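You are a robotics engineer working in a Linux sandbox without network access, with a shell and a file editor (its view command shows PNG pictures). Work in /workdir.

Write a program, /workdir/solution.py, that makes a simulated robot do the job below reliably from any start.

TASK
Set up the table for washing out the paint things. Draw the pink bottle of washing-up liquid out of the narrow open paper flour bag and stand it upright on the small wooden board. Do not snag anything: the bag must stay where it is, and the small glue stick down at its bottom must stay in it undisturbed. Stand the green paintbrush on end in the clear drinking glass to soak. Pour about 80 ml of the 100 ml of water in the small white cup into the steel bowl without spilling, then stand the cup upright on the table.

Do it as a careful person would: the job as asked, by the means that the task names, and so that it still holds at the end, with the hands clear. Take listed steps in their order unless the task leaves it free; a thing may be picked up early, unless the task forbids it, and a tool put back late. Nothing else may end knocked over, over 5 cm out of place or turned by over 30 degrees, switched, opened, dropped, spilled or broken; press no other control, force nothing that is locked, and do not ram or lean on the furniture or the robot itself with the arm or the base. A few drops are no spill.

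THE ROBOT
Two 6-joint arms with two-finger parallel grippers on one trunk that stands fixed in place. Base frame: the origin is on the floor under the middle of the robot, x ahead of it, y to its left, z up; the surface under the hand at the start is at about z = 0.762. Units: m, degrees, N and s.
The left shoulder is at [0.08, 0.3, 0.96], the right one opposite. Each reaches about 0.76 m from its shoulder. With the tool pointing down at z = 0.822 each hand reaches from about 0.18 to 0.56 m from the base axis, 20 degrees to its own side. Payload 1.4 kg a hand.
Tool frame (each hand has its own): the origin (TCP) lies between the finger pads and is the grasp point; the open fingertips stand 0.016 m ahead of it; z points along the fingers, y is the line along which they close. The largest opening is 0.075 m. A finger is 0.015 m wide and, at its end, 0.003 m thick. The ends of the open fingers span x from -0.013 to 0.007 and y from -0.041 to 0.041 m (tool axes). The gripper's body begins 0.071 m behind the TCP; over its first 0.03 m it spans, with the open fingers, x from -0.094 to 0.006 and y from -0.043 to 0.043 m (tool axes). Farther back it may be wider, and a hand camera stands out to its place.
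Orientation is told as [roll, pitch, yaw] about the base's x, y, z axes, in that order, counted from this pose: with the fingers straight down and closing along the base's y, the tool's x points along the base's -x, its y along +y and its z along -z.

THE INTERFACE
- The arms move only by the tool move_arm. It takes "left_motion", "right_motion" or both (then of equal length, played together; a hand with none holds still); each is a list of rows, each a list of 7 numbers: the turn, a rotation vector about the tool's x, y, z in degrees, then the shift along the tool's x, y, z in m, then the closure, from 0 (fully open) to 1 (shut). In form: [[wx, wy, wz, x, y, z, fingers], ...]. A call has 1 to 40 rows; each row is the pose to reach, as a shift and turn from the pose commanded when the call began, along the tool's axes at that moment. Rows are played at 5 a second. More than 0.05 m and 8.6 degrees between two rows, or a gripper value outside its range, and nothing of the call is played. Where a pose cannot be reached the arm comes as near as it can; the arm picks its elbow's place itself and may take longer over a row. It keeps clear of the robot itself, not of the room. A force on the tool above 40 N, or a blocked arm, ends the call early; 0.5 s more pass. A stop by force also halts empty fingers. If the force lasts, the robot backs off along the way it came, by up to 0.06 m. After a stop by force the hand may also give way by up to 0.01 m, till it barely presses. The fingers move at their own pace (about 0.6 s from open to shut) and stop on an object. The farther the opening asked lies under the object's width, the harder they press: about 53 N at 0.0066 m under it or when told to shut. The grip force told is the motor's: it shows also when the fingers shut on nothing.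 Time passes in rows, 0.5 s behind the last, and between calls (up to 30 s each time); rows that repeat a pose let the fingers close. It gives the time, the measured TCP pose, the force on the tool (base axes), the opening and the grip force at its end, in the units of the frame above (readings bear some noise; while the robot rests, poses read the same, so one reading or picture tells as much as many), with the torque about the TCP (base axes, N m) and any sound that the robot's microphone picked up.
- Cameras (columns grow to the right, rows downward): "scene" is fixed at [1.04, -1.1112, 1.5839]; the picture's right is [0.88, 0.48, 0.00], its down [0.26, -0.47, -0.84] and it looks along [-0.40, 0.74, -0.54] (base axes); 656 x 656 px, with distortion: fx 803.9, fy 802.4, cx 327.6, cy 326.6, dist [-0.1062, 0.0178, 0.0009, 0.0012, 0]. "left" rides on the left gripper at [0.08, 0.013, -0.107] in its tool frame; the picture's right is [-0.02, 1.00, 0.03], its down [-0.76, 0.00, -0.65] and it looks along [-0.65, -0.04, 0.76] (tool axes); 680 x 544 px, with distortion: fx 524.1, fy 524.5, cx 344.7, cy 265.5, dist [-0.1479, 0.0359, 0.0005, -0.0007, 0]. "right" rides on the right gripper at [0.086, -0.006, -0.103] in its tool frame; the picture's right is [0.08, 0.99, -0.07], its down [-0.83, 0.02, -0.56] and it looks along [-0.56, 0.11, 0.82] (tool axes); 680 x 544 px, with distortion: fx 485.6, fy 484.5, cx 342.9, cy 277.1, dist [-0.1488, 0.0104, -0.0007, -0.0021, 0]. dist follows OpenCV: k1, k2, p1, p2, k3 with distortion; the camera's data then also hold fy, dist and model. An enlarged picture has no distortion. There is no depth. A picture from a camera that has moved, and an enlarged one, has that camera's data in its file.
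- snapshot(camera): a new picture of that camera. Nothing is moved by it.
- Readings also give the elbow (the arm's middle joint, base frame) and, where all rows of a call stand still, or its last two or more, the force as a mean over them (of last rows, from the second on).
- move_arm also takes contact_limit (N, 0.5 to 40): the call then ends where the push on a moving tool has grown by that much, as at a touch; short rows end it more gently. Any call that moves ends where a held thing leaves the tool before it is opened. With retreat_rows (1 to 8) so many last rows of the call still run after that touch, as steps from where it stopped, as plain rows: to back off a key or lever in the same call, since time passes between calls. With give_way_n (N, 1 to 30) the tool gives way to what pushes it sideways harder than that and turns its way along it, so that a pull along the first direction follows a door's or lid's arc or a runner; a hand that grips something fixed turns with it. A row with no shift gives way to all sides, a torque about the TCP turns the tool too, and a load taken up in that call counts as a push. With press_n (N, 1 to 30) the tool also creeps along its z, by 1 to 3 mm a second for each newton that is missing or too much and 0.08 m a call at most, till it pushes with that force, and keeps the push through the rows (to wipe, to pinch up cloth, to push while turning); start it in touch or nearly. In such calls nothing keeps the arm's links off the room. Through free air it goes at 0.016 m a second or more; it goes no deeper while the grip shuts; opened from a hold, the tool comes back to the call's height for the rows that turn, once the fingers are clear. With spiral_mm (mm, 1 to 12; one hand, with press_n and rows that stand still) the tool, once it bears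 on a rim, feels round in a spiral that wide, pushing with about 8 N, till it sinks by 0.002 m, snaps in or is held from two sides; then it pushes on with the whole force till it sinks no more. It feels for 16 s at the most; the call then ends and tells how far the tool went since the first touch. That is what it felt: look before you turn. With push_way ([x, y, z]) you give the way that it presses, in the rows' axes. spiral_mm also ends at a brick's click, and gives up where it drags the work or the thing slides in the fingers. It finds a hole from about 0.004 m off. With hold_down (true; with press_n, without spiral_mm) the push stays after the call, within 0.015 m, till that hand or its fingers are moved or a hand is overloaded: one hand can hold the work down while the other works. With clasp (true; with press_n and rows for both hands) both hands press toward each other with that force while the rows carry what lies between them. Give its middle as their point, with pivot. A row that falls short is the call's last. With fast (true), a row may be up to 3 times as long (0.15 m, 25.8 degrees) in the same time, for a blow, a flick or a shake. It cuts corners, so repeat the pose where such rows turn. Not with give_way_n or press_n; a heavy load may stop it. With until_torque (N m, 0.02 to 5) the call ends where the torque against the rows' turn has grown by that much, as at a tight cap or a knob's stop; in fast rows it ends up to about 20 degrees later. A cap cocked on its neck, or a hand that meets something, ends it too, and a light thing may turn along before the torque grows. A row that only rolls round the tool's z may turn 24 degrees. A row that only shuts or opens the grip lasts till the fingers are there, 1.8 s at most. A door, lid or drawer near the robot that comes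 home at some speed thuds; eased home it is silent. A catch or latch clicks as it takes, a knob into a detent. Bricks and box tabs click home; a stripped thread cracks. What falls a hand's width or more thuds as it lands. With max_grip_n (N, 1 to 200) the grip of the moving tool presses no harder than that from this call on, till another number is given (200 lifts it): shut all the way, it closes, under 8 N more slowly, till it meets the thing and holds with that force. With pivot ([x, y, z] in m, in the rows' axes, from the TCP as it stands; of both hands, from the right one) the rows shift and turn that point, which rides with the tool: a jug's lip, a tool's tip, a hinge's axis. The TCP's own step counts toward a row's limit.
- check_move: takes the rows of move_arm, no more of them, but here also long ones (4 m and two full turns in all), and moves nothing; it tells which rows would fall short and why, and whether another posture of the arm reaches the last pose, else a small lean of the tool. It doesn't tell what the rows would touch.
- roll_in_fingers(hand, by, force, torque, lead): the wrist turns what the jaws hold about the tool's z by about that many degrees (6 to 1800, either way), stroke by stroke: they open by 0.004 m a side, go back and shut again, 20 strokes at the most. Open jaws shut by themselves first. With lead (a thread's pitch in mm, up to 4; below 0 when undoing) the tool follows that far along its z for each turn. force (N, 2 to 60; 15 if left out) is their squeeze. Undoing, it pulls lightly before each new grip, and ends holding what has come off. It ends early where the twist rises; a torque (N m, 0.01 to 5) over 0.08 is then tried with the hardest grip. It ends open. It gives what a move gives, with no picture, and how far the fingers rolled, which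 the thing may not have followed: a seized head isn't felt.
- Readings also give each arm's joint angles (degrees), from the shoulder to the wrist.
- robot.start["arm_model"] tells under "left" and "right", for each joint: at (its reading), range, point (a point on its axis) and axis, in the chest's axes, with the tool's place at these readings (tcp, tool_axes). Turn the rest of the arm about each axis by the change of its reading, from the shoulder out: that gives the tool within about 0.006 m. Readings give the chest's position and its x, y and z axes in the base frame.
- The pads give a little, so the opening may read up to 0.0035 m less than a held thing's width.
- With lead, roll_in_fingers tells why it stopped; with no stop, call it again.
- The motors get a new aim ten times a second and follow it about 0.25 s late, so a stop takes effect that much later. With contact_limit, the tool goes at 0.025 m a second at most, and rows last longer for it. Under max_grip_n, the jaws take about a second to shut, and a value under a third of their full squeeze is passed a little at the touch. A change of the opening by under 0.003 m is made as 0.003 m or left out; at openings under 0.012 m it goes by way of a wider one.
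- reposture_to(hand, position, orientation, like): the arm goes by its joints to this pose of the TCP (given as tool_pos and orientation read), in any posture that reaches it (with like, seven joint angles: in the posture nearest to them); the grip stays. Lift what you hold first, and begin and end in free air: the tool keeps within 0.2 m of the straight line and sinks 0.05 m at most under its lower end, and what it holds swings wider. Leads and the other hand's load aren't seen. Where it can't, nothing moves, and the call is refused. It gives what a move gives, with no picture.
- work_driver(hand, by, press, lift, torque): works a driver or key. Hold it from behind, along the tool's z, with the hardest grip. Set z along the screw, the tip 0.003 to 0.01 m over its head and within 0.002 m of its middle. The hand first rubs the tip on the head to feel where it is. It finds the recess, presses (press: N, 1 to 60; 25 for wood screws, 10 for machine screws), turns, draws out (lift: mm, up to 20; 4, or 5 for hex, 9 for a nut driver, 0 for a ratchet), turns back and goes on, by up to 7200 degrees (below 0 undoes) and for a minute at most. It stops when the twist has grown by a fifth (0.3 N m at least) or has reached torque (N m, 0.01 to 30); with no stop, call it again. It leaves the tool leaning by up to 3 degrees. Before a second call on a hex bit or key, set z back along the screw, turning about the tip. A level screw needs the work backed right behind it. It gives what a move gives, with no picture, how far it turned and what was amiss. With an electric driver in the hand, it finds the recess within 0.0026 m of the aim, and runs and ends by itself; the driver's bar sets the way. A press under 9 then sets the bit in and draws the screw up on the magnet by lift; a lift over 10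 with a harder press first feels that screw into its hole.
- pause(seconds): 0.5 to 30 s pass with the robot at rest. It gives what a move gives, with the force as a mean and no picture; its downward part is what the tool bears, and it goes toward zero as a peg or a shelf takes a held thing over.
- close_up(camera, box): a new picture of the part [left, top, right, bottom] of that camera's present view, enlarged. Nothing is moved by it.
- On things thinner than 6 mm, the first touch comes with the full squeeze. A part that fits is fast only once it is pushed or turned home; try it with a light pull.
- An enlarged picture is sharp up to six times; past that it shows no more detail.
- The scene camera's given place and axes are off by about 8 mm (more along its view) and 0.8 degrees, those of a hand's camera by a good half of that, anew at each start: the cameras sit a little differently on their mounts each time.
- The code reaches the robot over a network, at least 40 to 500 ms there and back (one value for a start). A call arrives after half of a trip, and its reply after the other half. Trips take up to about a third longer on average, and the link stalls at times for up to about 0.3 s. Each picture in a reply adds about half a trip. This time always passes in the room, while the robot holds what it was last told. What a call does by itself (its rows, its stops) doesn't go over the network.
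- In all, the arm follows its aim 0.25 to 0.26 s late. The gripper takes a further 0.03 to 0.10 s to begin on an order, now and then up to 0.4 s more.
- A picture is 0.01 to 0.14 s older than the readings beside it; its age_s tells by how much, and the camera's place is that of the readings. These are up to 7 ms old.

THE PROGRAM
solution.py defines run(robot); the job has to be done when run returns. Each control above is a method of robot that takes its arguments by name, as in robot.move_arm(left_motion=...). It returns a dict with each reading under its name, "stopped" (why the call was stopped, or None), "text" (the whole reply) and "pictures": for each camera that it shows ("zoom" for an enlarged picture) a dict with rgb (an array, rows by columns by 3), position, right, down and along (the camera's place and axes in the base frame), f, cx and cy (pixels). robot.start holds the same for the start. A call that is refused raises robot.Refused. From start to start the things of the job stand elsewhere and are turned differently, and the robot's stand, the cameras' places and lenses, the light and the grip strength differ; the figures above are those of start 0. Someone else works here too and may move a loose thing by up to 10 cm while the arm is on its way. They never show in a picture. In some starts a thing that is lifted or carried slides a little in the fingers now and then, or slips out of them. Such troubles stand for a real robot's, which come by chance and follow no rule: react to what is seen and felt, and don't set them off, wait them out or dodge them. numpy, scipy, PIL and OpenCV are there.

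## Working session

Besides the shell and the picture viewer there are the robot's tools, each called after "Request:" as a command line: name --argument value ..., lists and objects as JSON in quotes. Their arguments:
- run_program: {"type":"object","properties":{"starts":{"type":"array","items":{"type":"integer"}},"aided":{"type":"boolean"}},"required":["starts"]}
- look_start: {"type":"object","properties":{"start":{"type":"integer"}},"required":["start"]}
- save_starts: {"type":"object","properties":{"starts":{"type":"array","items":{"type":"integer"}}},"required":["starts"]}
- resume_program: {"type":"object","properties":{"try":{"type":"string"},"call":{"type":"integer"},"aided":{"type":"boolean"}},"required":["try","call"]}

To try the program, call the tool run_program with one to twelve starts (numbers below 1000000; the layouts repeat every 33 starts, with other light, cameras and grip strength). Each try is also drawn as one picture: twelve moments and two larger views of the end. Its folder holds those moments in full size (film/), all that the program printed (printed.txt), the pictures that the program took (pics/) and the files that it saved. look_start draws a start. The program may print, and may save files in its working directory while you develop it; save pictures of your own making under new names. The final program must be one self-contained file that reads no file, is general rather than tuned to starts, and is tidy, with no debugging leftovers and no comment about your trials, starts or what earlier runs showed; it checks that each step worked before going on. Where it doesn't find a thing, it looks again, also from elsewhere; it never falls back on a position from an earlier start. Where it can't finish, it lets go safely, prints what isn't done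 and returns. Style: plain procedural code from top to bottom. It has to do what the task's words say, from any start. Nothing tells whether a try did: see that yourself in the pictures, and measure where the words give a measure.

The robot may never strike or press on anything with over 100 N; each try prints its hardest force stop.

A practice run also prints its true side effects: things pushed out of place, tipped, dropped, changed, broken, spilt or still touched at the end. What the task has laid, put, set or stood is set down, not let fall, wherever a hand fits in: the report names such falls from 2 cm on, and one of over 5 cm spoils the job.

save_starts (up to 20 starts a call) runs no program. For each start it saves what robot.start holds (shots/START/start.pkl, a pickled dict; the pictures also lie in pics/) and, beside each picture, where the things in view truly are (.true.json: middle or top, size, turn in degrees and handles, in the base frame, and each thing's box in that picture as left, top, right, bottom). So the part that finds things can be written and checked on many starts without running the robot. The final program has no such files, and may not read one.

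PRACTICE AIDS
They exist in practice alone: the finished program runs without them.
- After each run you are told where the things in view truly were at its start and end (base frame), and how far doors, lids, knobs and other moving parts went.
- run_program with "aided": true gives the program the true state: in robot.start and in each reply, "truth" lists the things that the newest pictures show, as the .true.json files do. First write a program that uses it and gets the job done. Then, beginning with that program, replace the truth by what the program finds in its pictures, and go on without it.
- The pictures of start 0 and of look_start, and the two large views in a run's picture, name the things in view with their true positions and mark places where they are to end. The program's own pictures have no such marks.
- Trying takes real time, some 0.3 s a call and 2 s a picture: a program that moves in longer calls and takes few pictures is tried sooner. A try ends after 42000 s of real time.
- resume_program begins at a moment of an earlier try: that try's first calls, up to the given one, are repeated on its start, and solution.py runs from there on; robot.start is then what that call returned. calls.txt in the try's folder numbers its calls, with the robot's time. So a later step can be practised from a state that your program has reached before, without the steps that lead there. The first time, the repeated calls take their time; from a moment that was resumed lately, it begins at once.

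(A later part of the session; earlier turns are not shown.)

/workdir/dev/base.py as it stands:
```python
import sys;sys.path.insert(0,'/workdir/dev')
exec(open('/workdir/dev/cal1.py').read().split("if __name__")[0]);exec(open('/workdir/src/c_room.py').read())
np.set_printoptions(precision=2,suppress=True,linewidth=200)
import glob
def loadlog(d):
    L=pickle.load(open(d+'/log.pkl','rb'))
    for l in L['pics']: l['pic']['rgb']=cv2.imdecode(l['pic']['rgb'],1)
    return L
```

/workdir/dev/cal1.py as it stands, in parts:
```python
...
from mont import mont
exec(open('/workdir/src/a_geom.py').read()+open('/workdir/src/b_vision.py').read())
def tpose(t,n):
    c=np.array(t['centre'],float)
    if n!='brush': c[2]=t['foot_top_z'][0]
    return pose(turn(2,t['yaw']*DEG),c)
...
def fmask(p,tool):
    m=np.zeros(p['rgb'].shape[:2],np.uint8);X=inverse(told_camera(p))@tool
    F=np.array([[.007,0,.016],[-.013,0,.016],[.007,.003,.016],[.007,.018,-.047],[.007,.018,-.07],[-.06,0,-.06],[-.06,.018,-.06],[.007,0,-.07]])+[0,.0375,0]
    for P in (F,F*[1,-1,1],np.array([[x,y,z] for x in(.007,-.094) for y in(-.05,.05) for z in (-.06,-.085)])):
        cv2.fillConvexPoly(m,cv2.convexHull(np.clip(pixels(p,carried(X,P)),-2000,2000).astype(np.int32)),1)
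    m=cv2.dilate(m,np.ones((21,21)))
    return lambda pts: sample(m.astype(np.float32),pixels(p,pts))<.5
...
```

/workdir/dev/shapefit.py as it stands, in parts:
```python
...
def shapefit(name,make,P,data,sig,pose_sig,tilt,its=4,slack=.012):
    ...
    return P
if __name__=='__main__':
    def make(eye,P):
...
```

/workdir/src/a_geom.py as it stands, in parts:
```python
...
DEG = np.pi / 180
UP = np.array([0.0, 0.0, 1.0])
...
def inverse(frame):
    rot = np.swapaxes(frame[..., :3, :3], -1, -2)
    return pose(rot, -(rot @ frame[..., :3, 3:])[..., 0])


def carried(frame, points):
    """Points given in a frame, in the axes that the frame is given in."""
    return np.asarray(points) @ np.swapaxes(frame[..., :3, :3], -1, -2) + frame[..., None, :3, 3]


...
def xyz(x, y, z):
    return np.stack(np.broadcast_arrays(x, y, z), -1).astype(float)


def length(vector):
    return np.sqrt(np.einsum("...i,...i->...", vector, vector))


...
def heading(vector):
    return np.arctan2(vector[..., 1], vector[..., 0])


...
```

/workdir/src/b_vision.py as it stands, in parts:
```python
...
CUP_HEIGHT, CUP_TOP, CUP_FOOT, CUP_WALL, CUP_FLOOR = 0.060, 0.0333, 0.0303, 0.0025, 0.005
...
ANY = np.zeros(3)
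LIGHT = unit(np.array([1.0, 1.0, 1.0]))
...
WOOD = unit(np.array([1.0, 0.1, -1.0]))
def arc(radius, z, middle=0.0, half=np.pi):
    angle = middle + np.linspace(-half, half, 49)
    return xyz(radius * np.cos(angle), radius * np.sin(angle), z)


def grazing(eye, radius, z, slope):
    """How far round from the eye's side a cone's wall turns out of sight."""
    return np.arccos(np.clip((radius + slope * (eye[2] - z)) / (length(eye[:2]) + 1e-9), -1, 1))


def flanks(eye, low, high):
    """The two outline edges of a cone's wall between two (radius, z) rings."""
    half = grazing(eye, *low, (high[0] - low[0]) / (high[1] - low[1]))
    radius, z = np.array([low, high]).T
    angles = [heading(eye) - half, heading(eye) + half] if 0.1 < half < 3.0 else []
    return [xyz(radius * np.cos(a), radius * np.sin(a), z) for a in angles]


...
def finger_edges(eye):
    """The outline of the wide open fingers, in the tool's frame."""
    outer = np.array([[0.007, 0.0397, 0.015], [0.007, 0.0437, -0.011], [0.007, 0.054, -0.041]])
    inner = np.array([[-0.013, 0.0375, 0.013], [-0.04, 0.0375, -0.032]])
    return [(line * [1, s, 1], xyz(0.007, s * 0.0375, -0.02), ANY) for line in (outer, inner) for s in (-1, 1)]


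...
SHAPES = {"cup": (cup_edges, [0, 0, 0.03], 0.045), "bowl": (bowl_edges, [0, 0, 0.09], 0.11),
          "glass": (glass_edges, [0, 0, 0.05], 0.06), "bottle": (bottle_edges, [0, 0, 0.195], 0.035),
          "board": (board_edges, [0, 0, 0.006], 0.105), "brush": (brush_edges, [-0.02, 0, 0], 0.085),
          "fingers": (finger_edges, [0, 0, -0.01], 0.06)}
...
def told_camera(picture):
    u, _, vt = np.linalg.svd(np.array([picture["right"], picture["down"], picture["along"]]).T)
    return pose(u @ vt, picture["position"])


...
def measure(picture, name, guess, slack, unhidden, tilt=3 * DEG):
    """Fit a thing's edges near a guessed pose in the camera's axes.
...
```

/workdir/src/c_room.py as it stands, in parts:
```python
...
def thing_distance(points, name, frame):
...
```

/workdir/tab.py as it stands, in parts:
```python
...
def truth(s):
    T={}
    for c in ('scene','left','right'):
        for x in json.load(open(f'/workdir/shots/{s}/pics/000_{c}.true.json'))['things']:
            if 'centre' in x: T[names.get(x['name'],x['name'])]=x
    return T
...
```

```bash
cd /workdir; python3 - <<'E'
s=open('src/b_vision.py').read()
s=s.replace("[[0.007, 0.0397, 0.015], [0.007, 0.0437, -0.011], [0.007, 0.054, -0.041]]","[[0.006, 0.0396, 0.0145], [0.007, 0.0439, -0.0135], [0.007, 0.0554, -0.041]]")
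s=s.replace("[[-0.013, 0.0375, 0.013], [-0.04, 0.0375, -0.032]]","[[0.005, 0.0375, 0.0161], [-0.0087, 0.0375, 0.0155], [-0.0422, 0.0379, -0.032]]")
open('src/b_vision.py','w').write(s)
E
cat > dev/t3.py <<'E'
exec(open('/workdir/dev/shapefit.py').read().split("if __name__")[0])
data={n:[] for n in SHAPES}
def unh(p,l,T,n):
    h=l['cam'];f=fmask(p,l['arms'][h]['told']) if h!='scene' else (lambda x:True);C=told_camera(p)
    def un(x):
        ray=carried(C,x[:,None]*np.linspace(.02,.97,40)[:,None])
        return f(x)&(np.min([thing_distance(ray,k,tpose(T[k],k)).min(1) for k in T if k!=n],0)>(.008 if n!='bottle' else -.02))
    return un
for d in sorted(glob.glob('/workdir/runs/006*')):
    s=int(d.split('start')[1]);T=truth(s%33)
    for l in loadlog(d)['pics'][:-1]:
        p=l['pic']
        for n in ('cup','bowl','glass','bottle','board','brush'):
            g=inverse(told_camera(p))@tpose(T[n],n)
            if length(g[:3,3])>(.5 if n!='bottle' else .6): continue
            m=measure(p,n,g,.04,unh(p,l,T,n))
            if m and m['found']>.55: data[n].append((p,m['pose'],unh(p,l,T,n)))
def cup(eye,P):
    F,Hh,Wl=P;front,half=heading(eye),grazing(eye,F,0,(CUP_TOP-F)/Hh);middle,top=UP*Hh/2,UP*Hh
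    edges=[(line,middle,ANY) for line in flanks(eye,(F,0),(CUP_TOP,Hh))];near,far=(front,half),(front+np.pi,np.pi-half)
    edges.append((arc(F,0,*(near if eye[2]>0 else far)),middle,ANY));edges.append((arc(CUP_TOP,Hh,*(far if eye[2]>Hh else near)),middle,ANY))
    if eye[2]-Hh>.1*length(eye): edges.append((arc(CUP_TOP-Wl,Hh),top,-LIGHT))
    return edges
shapefit('cup',cup,[30.3,60,2.5],data['cup'],[2,2,1],.02,3*DEG,3)
def glass(eye,P):
    front,half=heading(eye),grazing(eye,0.0285,0,0.055)
    lines=flanks(eye,(P[0],.055),(P[1],.094))+flanks(eye,(P[2],.005),(P[3],.043))
    lines+=[arc(P[4],.096),arc(P[5],P[6]),arc(P[7],.001,front,half),arc(P[8],P[9],front,half)]
    return [(line,UP*.05,ANY) for line in lines]
shapefit('glass',glass,[34.5,37,28.7,31,36,28.5,43,28,26,9],data['glass'],[1,1,1,1,1,1,3,1,1,1],.02,3*DEG,4)
def board(eye,P):
    corner=P[0]
    angle=np.concatenate([np.linspace(k,k+1,8) for k in range(4)]+[[0.0]])*np.pi/2
    signs=np.repeat([[1,1,0],[-1,1,0],[-1,-1,0],[1,-1,0],[1,1,0]],[8,8,8,8,1],axis=0);outward=xyz(np.cos(angle),np.sin(angle),0)
    line=signs*(np.array([P[1],.09,0])-corner)+corner*outward;line[:,2]=np.where(((eye-line)*outward).sum(1)>0,P[2],.0105)
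    return [(line,UP*.006,WOOD)]
shapefit('board',board,[16,55,1.5],data['board'],[3,1,1],.02,3*DEG,3)
print({n:len(v) for n,v in data.items()})
E
python3 dev/t3.py
```

```text
cup 32 [0.82 0.48] [-0.12 -0.02  0.05] [0.4  0.44 0.16] [30.   59.05  3.24]
cup 32 [0.83 0.33] [-0.38 -1.62  3.14] [2.63 1.98 1.32] [29.99 59.03  3.28]
cup 32 [0.83 0.33] [-0.38 -1.66  3.23] [2.69 2.02 1.37] [30.   59.04  3.28]
glass 41 [0.7  0.72] [-0.24 -0.46  0.51] [1.25 1.69 1.34] [34.91 37.24 29.11 31.31 36.15 28.58 42.54 28.01 26.61  8.96]
glass 41 [0.71 0.66] [-0.12 -0.29  0.02] [1.32 1.9  1.69] [35.16 37.45 29.25 31.45 36.25 28.59 42.3  28.05 26.9   9.03]
glass 41 [0.72 0.65] [-0.12 -0.34 -0.26] [1.59 2.24 1.93] [35.3  37.62 29.28 31.5  36.32 28.59 42.17 28.08 26.98  9.03]
glass 41 [0.72 0.64] [-0.12 -0.29 -0.36] [1.77 2.39 2.04] [35.34 37.72 29.29 31.5  36.32 28.54 42.1  28.06 27.01  9.05]
board 12 [0.8  0.21] [-0.86  0.39  0.35] [2.01 0.66 1.17] [15.39 55.26  1.61]
board 12 [0.8  0.21] [-0.78  0.43 -0.17] [2.31 0.84 1.25] [15.49 55.26  1.76]
board 12 [0.8  0.21] [-0.85  0.41 -0.12] [2.38 0.75 1.25] [15.48 55.26  1.76]
{'cup': 32, 'bowl': 21, 'glass': 41, 'bottle': 47, 'board': 12, 'brush': 54, 'fingers': 0}
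```

```bash
cd /workdir && ls -la . src dev runs && cat src/a_geom.py
```

```text
.:
total 84
drwxr-xr-x  9 agent agent  4096 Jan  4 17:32 .
drwxr-xr-x 22 root  root   4096 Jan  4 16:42 ..
drwxr-xr-x  2 agent agent  4096 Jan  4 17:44 dev
-rw-r--r--  1 agent agent   691 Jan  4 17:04 mont.py
drwxr-xr-x  2 agent agent  4096 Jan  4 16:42 pics
drwxr-xr-x 14 agent agent  4096 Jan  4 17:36 runs
drwxr-xr-x 38 agent agent  4096 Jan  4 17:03 shots
-rw-r--r--  1 agent agent 35119 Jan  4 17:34 solution.py
drwxr-xr-x  2 agent agent  4096 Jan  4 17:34 src
drwxr-xr-x  3 agent agent  4096 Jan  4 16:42 start0
-rw-r--r--  1 agent agent   926 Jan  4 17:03 tab.py
drwxr-xr-x  2 agent agent  4096 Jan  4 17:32 v

dev:
total 64
drwxr-xr-x 2 agent agent 4096 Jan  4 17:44 .
drwxr-xr-x 9 agent agent 4096 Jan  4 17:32 ..
-rw-r--r-- 1 agent agent  372 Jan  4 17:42 base.py
-rw-r--r-- 1 agent agent 2374 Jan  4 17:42 cal1.py
-rw-r--r-- 1 agent agent 1512 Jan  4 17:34 dbg.py
-rw-r--r-- 1 agent agent  845 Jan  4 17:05 exp1.py
-rw-r--r-- 1 agent agent 3235 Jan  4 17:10 exp2.py
-rw-r--r-- 1 agent agent 2314 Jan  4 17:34 exp3.py
-rw-r--r-- 1 agent agent 4637 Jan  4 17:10 kin0.py
-rw-r--r-- 1 agent agent 2148 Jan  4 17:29 metric.py
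-rw-r--r-- 1 agent agent 1863 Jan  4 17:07 ov.py
-rw-r--r-- 1 agent agent 2184 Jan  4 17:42 shapefit.py
-rw-r--r-- 1 agent agent 1339 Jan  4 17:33 t1.py
-rw-r--r-- 1 agent agent  512 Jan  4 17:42 t2.py
-rw-r--r-- 1 agent agent 2360 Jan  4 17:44 t3.py

runs:
total 56
drwxr-xr-x 14 agent agent 4096 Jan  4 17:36 .
drwxr-xr-x  9 agent agent 4096 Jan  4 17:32 ..
drwxr-xr-x  4 agent agent 4096 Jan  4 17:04 003_start0
drwxr-xr-x  4 agent agent 4096 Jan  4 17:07 004_start0
drwxr-xr-x  4 agent agent 4096 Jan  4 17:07 004_start33
drwxr-xr-x  4 agent agent 4096 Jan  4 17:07 004_start66
drwxr-xr-x  4 agent agent 4096 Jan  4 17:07 004_start99
drwxr-xr-x  4 agent agent 4096 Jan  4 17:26 005_start0
drwxr-xr-x  4 agent agent 4096 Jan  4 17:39 006_start0
drwxr-xr-x  4 agent agent 4096 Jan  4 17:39 006_start10
drwxr-xr-x  4 agent agent 4096 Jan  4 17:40 006_start16
drwxr-xr-x  4 agent agent 4096 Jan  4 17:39 006_start2
drwxr-xr-x  4 agent agent 4096 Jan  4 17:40 006_start5
drwxr-xr-x  4 agent agent 4096 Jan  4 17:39 006_start6

src:
total 48
drwxr-xr-x 2 agent agent  4096 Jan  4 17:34 .
drwxr-xr-x 9 agent agent  4096 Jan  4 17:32 ..
-rw-r--r-- 1 agent agent  5549 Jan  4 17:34 a_geom.py
-rw-r--r-- 1 agent agent 13087 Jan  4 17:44 b_vision.py
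-rw-r--r-- 1 agent agent  5692 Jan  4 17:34 c_room.py
-rw-r--r-- 1 agent agent  7056 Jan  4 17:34 e_move.py
"""Set up the table for washing paint things: bottle onto the board, brush into the glass, water into the bowl."""
import cv2
import numpy as np
from scipy import ndimage
from scipy.spatial.transform import Rotation

# Lengths are in metres and angles in radians. A pose is a 4 x 4 matrix; most helpers also take stacks of them.
DEG = np.pi / 180
UP = np.array([0.0, 0.0, 1.0])


# ---------------------------------------------------------------- poses

def turn(axis, angle):
    """Rotation about the x (0), y (1) or z (2) axis."""
    angle = np.asarray(angle, float)
    i, j = (axis + 1) % 3, (axis + 2) % 3
    rot = np.zeros(angle.shape + (3, 3))
    rot[..., axis, axis] = 1
    rot[..., i, i] = rot[..., j, j] = np.cos(angle)
    rot[..., j, i] = np.sin(angle)
    rot[..., i, j] = -np.sin(angle)
    return rot


def from_vector(vector):
    vector = np.array(vector, float)
    return Rotation.from_rotvec(vector.reshape(-1, 3)).as_matrix().reshape(vector.shape + (3,))


def to_vector(rot):
    return Rotation.from_matrix(rot.reshape(-1, 3, 3)).as_rotvec().reshape(rot.shape[:-1])


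def pose(rot=np.eye(3), at=(0, 0, 0)):
    at = np.asarray(at, float)
    out = np.zeros(np.broadcast_shapes(rot.shape[:-2], at.shape[:-1]) + (4, 4))
    out[..., :3, :3], out[..., :3, 3], out[..., 3, 3] = rot, at, 1
    return out


def inverse(frame):
    rot = np.swapaxes(frame[..., :3, :3], -1, -2)
    return pose(rot, -(rot @ frame[..., :3, 3:])[..., 0])


def carried(frame, points):
    """Points given in a frame, in the axes that the frame is given in."""
    return np.asarray(points) @ np.swapaxes(frame[..., :3, :3], -1, -2) + frame[..., None, :3, 3]


def shifted(frame, by):
    return pose(frame[..., :3, :3], frame[..., :3, 3] + by)


def nudged(frame, change):
    """The frame shifted by change[:3] and turned about its own origin by change[3:]."""
    return pose(from_vector(change[..., 3:]) @ frame[..., :3, :3], frame[..., :3, 3] + change[..., :3])


def difference(a, b):
    """The change that nudges frame a onto frame b."""
    rot = b[..., :3, :3] @ np.swapaxes(a[..., :3, :3], -1, -2)
    return np.concatenate([b[..., :3, 3] - a[..., :3, 3], to_vector(rot)], -1)


def xyz(x, y, z):
    return np.stack(np.broadcast_arrays(x, y, z), -1).astype(float)


def length(vector):
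    return np.sqrt(np.einsum("...i,...i->...", vector, vector))


def unit(vector):
    return vector / (length(vector)[..., None] + 1e-12)


def heading(vector):
    return np.arctan2(vector[..., 1], vector[..., 0])


# ---------------------------------------------------------------- the arms

SIDE = {"left": -1.0, "right": 1.0}
UPPER_ARM, FOREARM, ELBOW_CRANK, WRIST, SHOULDER_OUT = 0.264, 0.2522, 13.76 * DEG, 0.0739, 0.02
WRIST_TO_TCP = np.array([0.044, 0.0, 0.1664])
JOINT_LOW = np.array([-148, -88, 17, -88, 2, -118]) * DEG
JOINT_HIGH = np.array([173, 118, 175, 88, 178, 118]) * DEG


def shoulder(hand):
    return np.array([0.06, -0.3 * SIDE[hand], 0.96])


def arm_frames(hand, q):
    """Frames at the six joints, then the tool's, for joint angles q."""
    side = SIDE[hand]
    steps = [(turn(2, side * q[..., 0]), shoulder(hand)),
             (turn(1, q[..., 1]), [SHOULDER_OUT, 0, 0]),
             (turn(1, q[..., 2] - ELBOW_CRANK), [0, 0, UPPER_ARM]),
             (turn(1, q[..., 3] + ELBOW_CRANK), [0, 0, FOREARM]),
             (turn(0, side * (q[..., 4] - np.pi / 2)), [0, 0, WRIST]),
             (turn(2, side * q[..., 5]), [0, 0, 0]),
             (np.eye(3), WRIST_TO_TCP)]
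    frames = [pose(*steps[0])]
    for step in steps[1:]:
        frames.append(frames[-1] @ pose(*step))
    return frames


def tool_at(hand, q):
    return arm_frames(hand, q)[-1]


def joints_for(hand, tool):
    """Joint angles that give a tool pose, limits aside; NaN where the arm is too short."""
    side = SIDE[hand]
    wrist = tool[..., :3, 3] - tool[..., :3, :3] @ WRIST_TO_TCP - shoulder(hand)
    swing = heading(wrist)
    rot = turn(2, -swing) @ tool[..., :3, :3]
    pitch = (np.arctan2(rot[..., 0, 2], rot[..., 2, 2]) + 1) % (2 * np.pi) - 1
    out = length(wrist[..., :2]) - SHOULDER_OUT - WRIST * np.sin(pitch)
    up = wrist[..., 2] - WRIST * np.cos(pitch)
    cosine = (out ** 2 + up ** 2 - UPPER_ARM ** 2 - FOREARM ** 2) / (2 * UPPER_ARM * FOREARM)
    bend = np.arccos(np.where(abs(cosine) <= 1, cosine, np.nan))
    lean = np.arctan2(out, up) - np.arctan2(FOREARM * np.sin(bend), UPPER_ARM + FOREARM * np.cos(bend))
    elbow = bend + ELBOW_CRANK
    return np.stack([side * swing, lean, elbow, pitch - lean - elbow,
                     np.pi / 2 - side * np.arcsin(np.clip(rot[..., 1, 2], -1, 1)),
                     side * np.arctan2(rot[..., 1, 0], rot[..., 1, 1])], -1)


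def joint_room(q):
    """The least angle left to any joint limit; negative where the posture can't be had."""
    return np.nan_to_num(np.minimum(q - JOINT_LOW, JOINT_HIGH - q).min(-1), nan=-1.0)


def levers(hand, q, point):
    """Torque on each joint from one newton of weight hanging at a point of the tool."""
    frames = arm_frames(hand, q)
    at = carried(frames[-1], [point])[..., 0, :]
    signs = [SIDE[hand], 1, 1, 1, SIDE[hand], SIDE[hand]]
    return np.stack([-sign * np.cross(frame[..., :3, axis], at - frame[..., :3, 3])[..., 2]
                     for frame, axis, sign in zip(frames, [2, 1, 1, 1, 0, 2], signs)], -1)


def pointing(azimuth, pitch):
    """Tool axes with the fingers pitched below the horizontal, closing level, and the hand camera underneath."""
    return turn(2, azimuth) @ turn(1, np.pi / 2 + pitch)
```

```bash
cd /workdir && cat src/b_vision.py
```

```text
# ---------------------------------------------------------------- the things' shapes

# A thing's frame lies in the middle of its foot with z up; the brush's lies in its middle with x toward the bristles.
CUP_HEIGHT, CUP_TOP, CUP_FOOT, CUP_WALL, CUP_FLOOR = 0.060, 0.0333, 0.0303, 0.0025, 0.005
BOWL_HEIGHT, BOWL_TOP = 0.092, 0.110
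GLASS_HEIGHT, GLASS_TOP, GLASS_FLOOR = 0.096, 0.037, 0.009
BOTTLE_HEIGHT, COLLAR_HEIGHT, COLLAR_RADIUS = 0.225, 0.203, 0.015
BOARD_HALF = np.array([0.055, 0.09, 0.006])
BAG_HALF, BAG_FLOOR = np.array([0.0605, 0.0405, 0.094]), 0.003
BRUSH_HALF, BRUSH_RADIUS = 0.101, 0.0065

# Colour axes along which a thing stands out from what is behind it; ANY takes every kind of edge.
ANY = np.zeros(3)
LIGHT = unit(np.array([1.0, 1.0, 1.0]))
GREEN = unit(np.array([-1.0, 1.6, -0.6]))
PINK = unit(np.array([0.7, -1.2, 0.5]))
WOOD = unit(np.array([1.0, 0.1, -1.0]))


def arc(radius, z, middle=0.0, half=np.pi):
    angle = middle + np.linspace(-half, half, 49)
    return xyz(radius * np.cos(angle), radius * np.sin(angle), z)


def grazing(eye, radius, z, slope):
    """How far round from the eye's side a cone's wall turns out of sight."""
    return np.arccos(np.clip((radius + slope * (eye[2] - z)) / (length(eye[:2]) + 1e-9), -1, 1))


def flanks(eye, low, high):
    """The two outline edges of a cone's wall between two (radius, z) rings."""
    half = grazing(eye, *low, (high[0] - low[0]) / (high[1] - low[1]))
    radius, z = np.array([low, high]).T
    angles = [heading(eye) - half, heading(eye) + half] if 0.1 < half < 3.0 else []
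    return [xyz(radius * np.cos(a), radius * np.sin(a), z) for a in angles]


def cup_edges(eye):
    front, half = heading(eye), grazing(eye, CUP_FOOT, 0, (CUP_TOP - CUP_FOOT) / CUP_HEIGHT)
    middle, top = UP * CUP_HEIGHT / 2, UP * CUP_HEIGHT
    edges = [(line, middle, ANY) for line in flanks(eye, (CUP_FOOT, 0), (CUP_TOP, CUP_HEIGHT))]
    near, far = (front, half), (front + np.pi, np.pi - half)
    edges.append((arc(CUP_FOOT, 0, *(near if eye[2] > 0 else far)), middle, ANY))
    edges.append((arc(CUP_TOP, CUP_HEIGHT, *(far if eye[2] > CUP_HEIGHT else near)), middle, ANY))
    if eye[2] - CUP_HEIGHT > 0.1 * length(eye):
        edges.append((arc(CUP_TOP - CUP_WALL, CUP_HEIGHT), top, -LIGHT))
    return edges


def bowl_edges(eye):
    return [(arc(BOWL_TOP, BOWL_HEIGHT - 0.001), UP * BOWL_HEIGHT, ANY)]


def glass_edges(eye):
    front, half = heading(eye), grazing(eye, 0.0285, 0, 0.055)
    lines = flanks(eye, (0.0345, 0.055), (GLASS_TOP, 0.094)) + flanks(eye, (0.0287, 0.005), (0.031, 0.043))
    lines += [arc(GLASS_TOP - 0.001, GLASS_HEIGHT), arc(0.0285, 0.043), arc(0.028, 0.001, front, half),
              arc(0.026, GLASS_FLOOR, front, half)]
    return [(line, UP * 0.05, ANY) for line in lines]


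def bottle_edges(eye):
    front, half = heading(eye), grazing(eye, COLLAR_RADIUS, 0, 0)
    cap = flanks(eye, (COLLAR_RADIUS, 0.196), (COLLAR_RADIUS, 0.208)) + flanks(eye, (0.0097, 0.215), (0.009, 0.222))
    edges = [(line, UP * 0.21, ANY) for line in cap + [arc(0.0083, 0.2237, front + np.pi, np.pi - half)]]
    edges.append((arc(COLLAR_RADIUS, 0.195, front, 0.8 * half), UP * 0.21, -PINK))
    neck = [flanks(eye, (0.0175, 0.175), (0.014, 0.188))]
    return edges + [(line, UP * 0.18, PINK) for lines in neck for line in lines]


def board_edges(eye):
    corner = 0.016
    angle = np.concatenate([np.linspace(k, k + 1, 8) for k in range(4)] + [[0.0]]) * np.pi / 2
    signs = np.repeat([[1, 1, 0], [-1, 1, 0], [-1, -1, 0], [1, -1, 0], [1, 1, 0]], [8, 8, 8, 8, 1], axis=0)
    outward = xyz(np.cos(angle), np.sin(angle), 0)
    line = signs * (BOARD_HALF - corner) + corner * outward
    line[:, 2] = np.where(((eye - line) * outward).sum(1) > 0, 0.0015, 0.0105)
    return [(line, UP * 0.006, WOOD)]


def brush_edges(eye):
    side = unit(np.cross([1.0, 0, 0], eye))
    toward = np.cross(side, [1.0, 0, 0])
    across = np.linspace(-0.9, 0.9, 7)[:, None]
    near = BRUSH_RADIUS * (np.sin(across) * side + np.cos(across) * toward)
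    edges = [(xyz([-0.098, 0.047], 0, 0) + s * BRUSH_RADIUS * side, 0 * UP, GREEN) for s in (-1, 1)]
    ends = [((near if eye[0] > -BRUSH_HALF else -near) + [-BRUSH_HALF, 0, 0], 0 * UP, GREEN),
            (near + [0.05, 0, 0], 0 * UP, GREEN)]
    return edges + 3 * ends


def finger_edges(eye):
    """The outline of the wide open fingers, in the tool's frame."""
    outer = np.array([[0.006, 0.0396, 0.0145], [0.007, 0.0439, -0.0135], [0.007, 0.0554, -0.041]])
    inner = np.array([[0.005, 0.0375, 0.0161], [-0.0087, 0.0375, 0.0155], [-0.0422, 0.0379, -0.032]])
    return [(line * [1, s, 1], xyz(0.007, s * 0.0375, -0.02), ANY) for line in (outer, inner) for s in (-1, 1)]


# For each thing: its edges as seen from an eye, and the middle and radius of a ball that holds them.
SHAPES = {"cup": (cup_edges, [0, 0, 0.03], 0.045), "bowl": (bowl_edges, [0, 0, 0.09], 0.11),
          "glass": (glass_edges, [0, 0, 0.05], 0.06), "bottle": (bottle_edges, [0, 0, 0.195], 0.035),
          "board": (board_edges, [0, 0, 0.006], 0.105), "brush": (brush_edges, [-0.02, 0, 0], 0.085),
          "fingers": (finger_edges, [0, 0, -0.01], 0.06)}


def edge_points(name, eye):
    """Evenly spaced points on a thing's edges, each with its tangent, a point on the inner side and its colour axis."""
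    make, _, radius = SHAPES[name]
    rows = []
    for line, inside, colour in make(eye):
        run = np.r_[0, np.cumsum(length(np.diff(line, axis=0)))]
        count = int(round(run[-1] / (radius / 16)))
        for s in (np.arange(count) + 0.5) / max(count, 1) * run[-1]:
            k = min(np.searchsorted(run, s), len(run) - 1)
            tangent = unit(line[k] - line[k - 1])
            rows.append([line[k] + tangent * (s - run[k]), tangent, inside, colour])
    return np.array(rows).transpose(1, 0, 2)


# ---------------------------------------------------------------- measuring in pictures

def told_camera(picture):
    u, _, vt = np.linalg.svd(np.array([picture["right"], picture["down"], picture["along"]]).T)
    return pose(u @ vt, picture["position"])


def pixels(picture, points):
    """Where points in the camera's own axes show in a picture; far outside it for those beside or behind the lens."""
    depth = np.maximum(points[..., 2], 1e-4)
    x, y = points[..., 0] / depth, points[..., 1] / depth
    k1, k2, p1, p2, k3 = picture.get("dist", np.zeros(5))
    r = np.minimum(x * x + y * y, 1.5)
    gain = 1 + r * (k1 + r * (k2 + r * k3))
    skew = 2 * np.clip(p2 * x + p1 * y, -0.01, 0.01)
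    return np.stack([picture["f"] * (x * (gain + skew) + p2 * r) + picture["cx"],
                     picture.get("fy", picture["f"]) * (y * (gain + skew) + p1 * r) + picture["cy"]], -1)


def in_picture(picture, points, margin=3):
    at = pixels(picture, points)
    return ((at > margin) & (at < np.array(picture["rgb"].shape[1::-1]) - 1 - margin)).all(-1)


def sample(image, at):
    """The image's values at an array of (column, row) places."""
    flat = np.clip(at, -1e4, 1e4).reshape(-1, at.shape[-2], 2).astype(np.float32)
    out = cv2.remap(image, flat[..., 0], flat[..., 1], cv2.INTER_LINEAR, borderMode=cv2.BORDER_REPLICATE)
    return out.reshape(at.shape[:-1] + image.shape[2:])


def straight_view(picture, middle, radius, slack):
    """The part of a picture around a point as an ideal camera aimed at that point would show it."""
    along = unit(middle)
    right = unit(np.cross([0, 1.0, 0], along))
    axes = np.array([right, np.cross(along, right), along]).T
    focal = min(110 * length(middle) / radius, 1.2 * picture["f"])
    half = int(focal * np.tan(min(1.15 * (radius + slack) / length(middle), 0.95))) + 12
    grid = (np.arange(2 * half + 1) - half) / focal
    rgb = cv2.GaussianBlur(picture["rgb"].astype(np.float32), (0, 0), max(0.4 * picture["f"] / focal, 0.3))
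    image = sample(rgb, pixels(picture, xyz(grid[None], grid[:, None], 1) @ axes.T))
    return {"rgb": image, "f": focal, "cx": half, "cy": half, "axes": axes}


def slopes(image, blur):
    """The image's colour gradients along columns and rows, scaled to the height of a step."""
    smooth = cv2.GaussianBlur(image, (0, 0), blur)
    return [cv2.Sobel(smooth, cv2.CV_32F, *order, scale=0.31 * np.hypot(blur, 1.0)) for order in ((1, 0), (0, 1))]


def edge_strength(gradients, at, normal, colour, contrast):
    """0 to 1: how clearly an edge with this outward normal and colour shows at each place."""
    gx, gy = (sample(g, at) for g in gradients)
    across = gx * normal[..., :1] + gy * normal[..., 1:]
    along = gx * normal[..., 1:] - gy * normal[..., :1]
    coloured = colour.any(-1)
    step = np.where(coloured, np.maximum(-(across * colour).sum(-1), 0), length(across))
    skew = np.where(coloured, abs((along * colour).sum(-1)), length(along))
    step = np.maximum(step - 1.5 * skew, 0)
    return step / (step + contrast)


def outline_in(view, frame, model):
    """Pixel places and outward normals of a thing's edge points."""
    points, tangents, insides, _ = model
    at, ahead, inside = (pixels(view, carried(frame, p)) for p in (points, points + 1e-3 * tangents, insides))
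    normal = unit(ahead - at)[..., ::-1] * [1, -1]
    return at, normal * np.where(((at - inside) * normal).sum(-1) < 0, -1, 1)[..., None]


def best_shift(view, frame, model, middle, slack, contrast):
    """Slide a thing's outline over the view, at several distances, and give the pose where it fits best."""
    centre = carried(frame, [middle])[0]
    span = slack * view["f"] / centre[2]
    step = np.clip(span / 22, 1.5, 4.0)
    gradients = slopes(view["rgb"], 0.6 * step)
    grid = np.arange(-int(span / step), int(span / step) + 1) * step
    shifts = np.stack(np.meshgrid(grid, grid), -1).reshape(-1, 2)
    shifts = shifts[length(shifts) <= span + 1e-6].astype(np.float32)
    depths = int(min(0.6 * slack, 0.02) / centre[2] / 0.03)
    best = (-1.0, frame)
    for nearer in np.arange(-depths, depths + 1) * 0.03:
        trial = shifted(frame, -nearer * centre)
        at, normal = (a.astype(np.float32) for a in outline_in(view, trial, model))
        score = edge_strength(gradients, at + shifts[:, None], normal, model[3].astype(np.float32), contrast).mean(1)
        if score.max() > best[0]:
            best = (score.max(), shifted(trial, np.r_[shifts[score.argmax()], 0] * centre[2] * (1 - nearer) / view["f"]))
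    return best[1]


def measure(picture, name, guess, slack, unhidden, tilt=3 * DEG):
    """Fit a thing's edges near a guessed pose in the camera's axes.

    Gives the pose, the information matrix of a nudge to it, and the share of edge points that were found;
    None if too little of the thing is in sight.
    """
    _, middle, radius = SHAPES[name]
    contrast = 5.0 if name == "glass" else 15.0

    def in_sight(frame):
        model = edge_points(name, inverse(frame)[:3, 3])
        points = carried(frame, model[0])
        keep = in_picture(picture, points) & unhidden(points)
        return model[:, keep] if keep.mean() > 0.4 else None

    model = in_sight(guess)
    if model is None:
        return None
    view = straight_view(picture, carried(guess, [middle])[0], radius, slack)
    aim = pose(view["axes"])
    first = frame = best_shift(view, inverse(aim) @ guess, model, middle, slack, contrast)
    gradients = slopes(view["rgb"], 0.8)
    offsets = np.arange(-10, 10.1, 0.5)
    prior = np.diag(np.repeat([0.01 + 0.02 * length(guess[:3, 3]), tilt], 3) ** -2.0)
    to_middle = pose(at=middle)
    for width in (4.0, 3.0, 2.5, 2.0, 1.5, 1.2, 1.0, 1.0):
        if width in (4.0, 2.0):
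            model = in_sight(aim @ frame)
            if model is None:
                return None
        at, normal = outline_in(view, frame, model)
        strength = edge_strength(gradients, at[:, None] + offsets[:, None] * normal[:, None],
                                 normal[:, None], model[3][:, None], contrast)
        before, here, after = strength[:, :-2], strength[:, 1:-1], strength[:, 2:]
        peak_at = offsets[1:-1] + 0.25 * np.clip((after - before) / (2 * here - before - after + 1e-6), -1, 1)
        pull = ((here > before) & (here >= after)) * here ** 2 * np.exp(-0.5 * (peak_at / width) ** 2)
        miss = (pull * peak_at).sum(1) / (pull.sum(1) + 1e-9)
        weight = pull.sum(1) / (pull.sum(1) + 0.1)
        trials = nudged(frame @ to_middle, 1e-5 * np.eye(6)) @ inverse(to_middle)
        slope = ((pixels(view, carried(trials, model[0])) - at) * normal).sum(-1).T / 1e-5
        information = slope.T @ (weight[:, None] * slope) / (2.5 * width) ** 2
        drift = difference(first @ to_middle, frame @ to_middle)
        change = np.linalg.solve(information + prior, slope.T @ (weight * miss) / (2.5 * width) ** 2 - prior @ drift)
        frame = nudged(frame @ to_middle, change) @ inverse(to_middle)
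    both = np.kron(np.eye(2), view["axes"])
    return {"pose": aim @ frame, "information": both @ information @ both.T, "found": weight.mean(),
            "dbg": (view, at, weight), "dbg2": (model, frame, normal, miss, slope),  #DBG
            }
```

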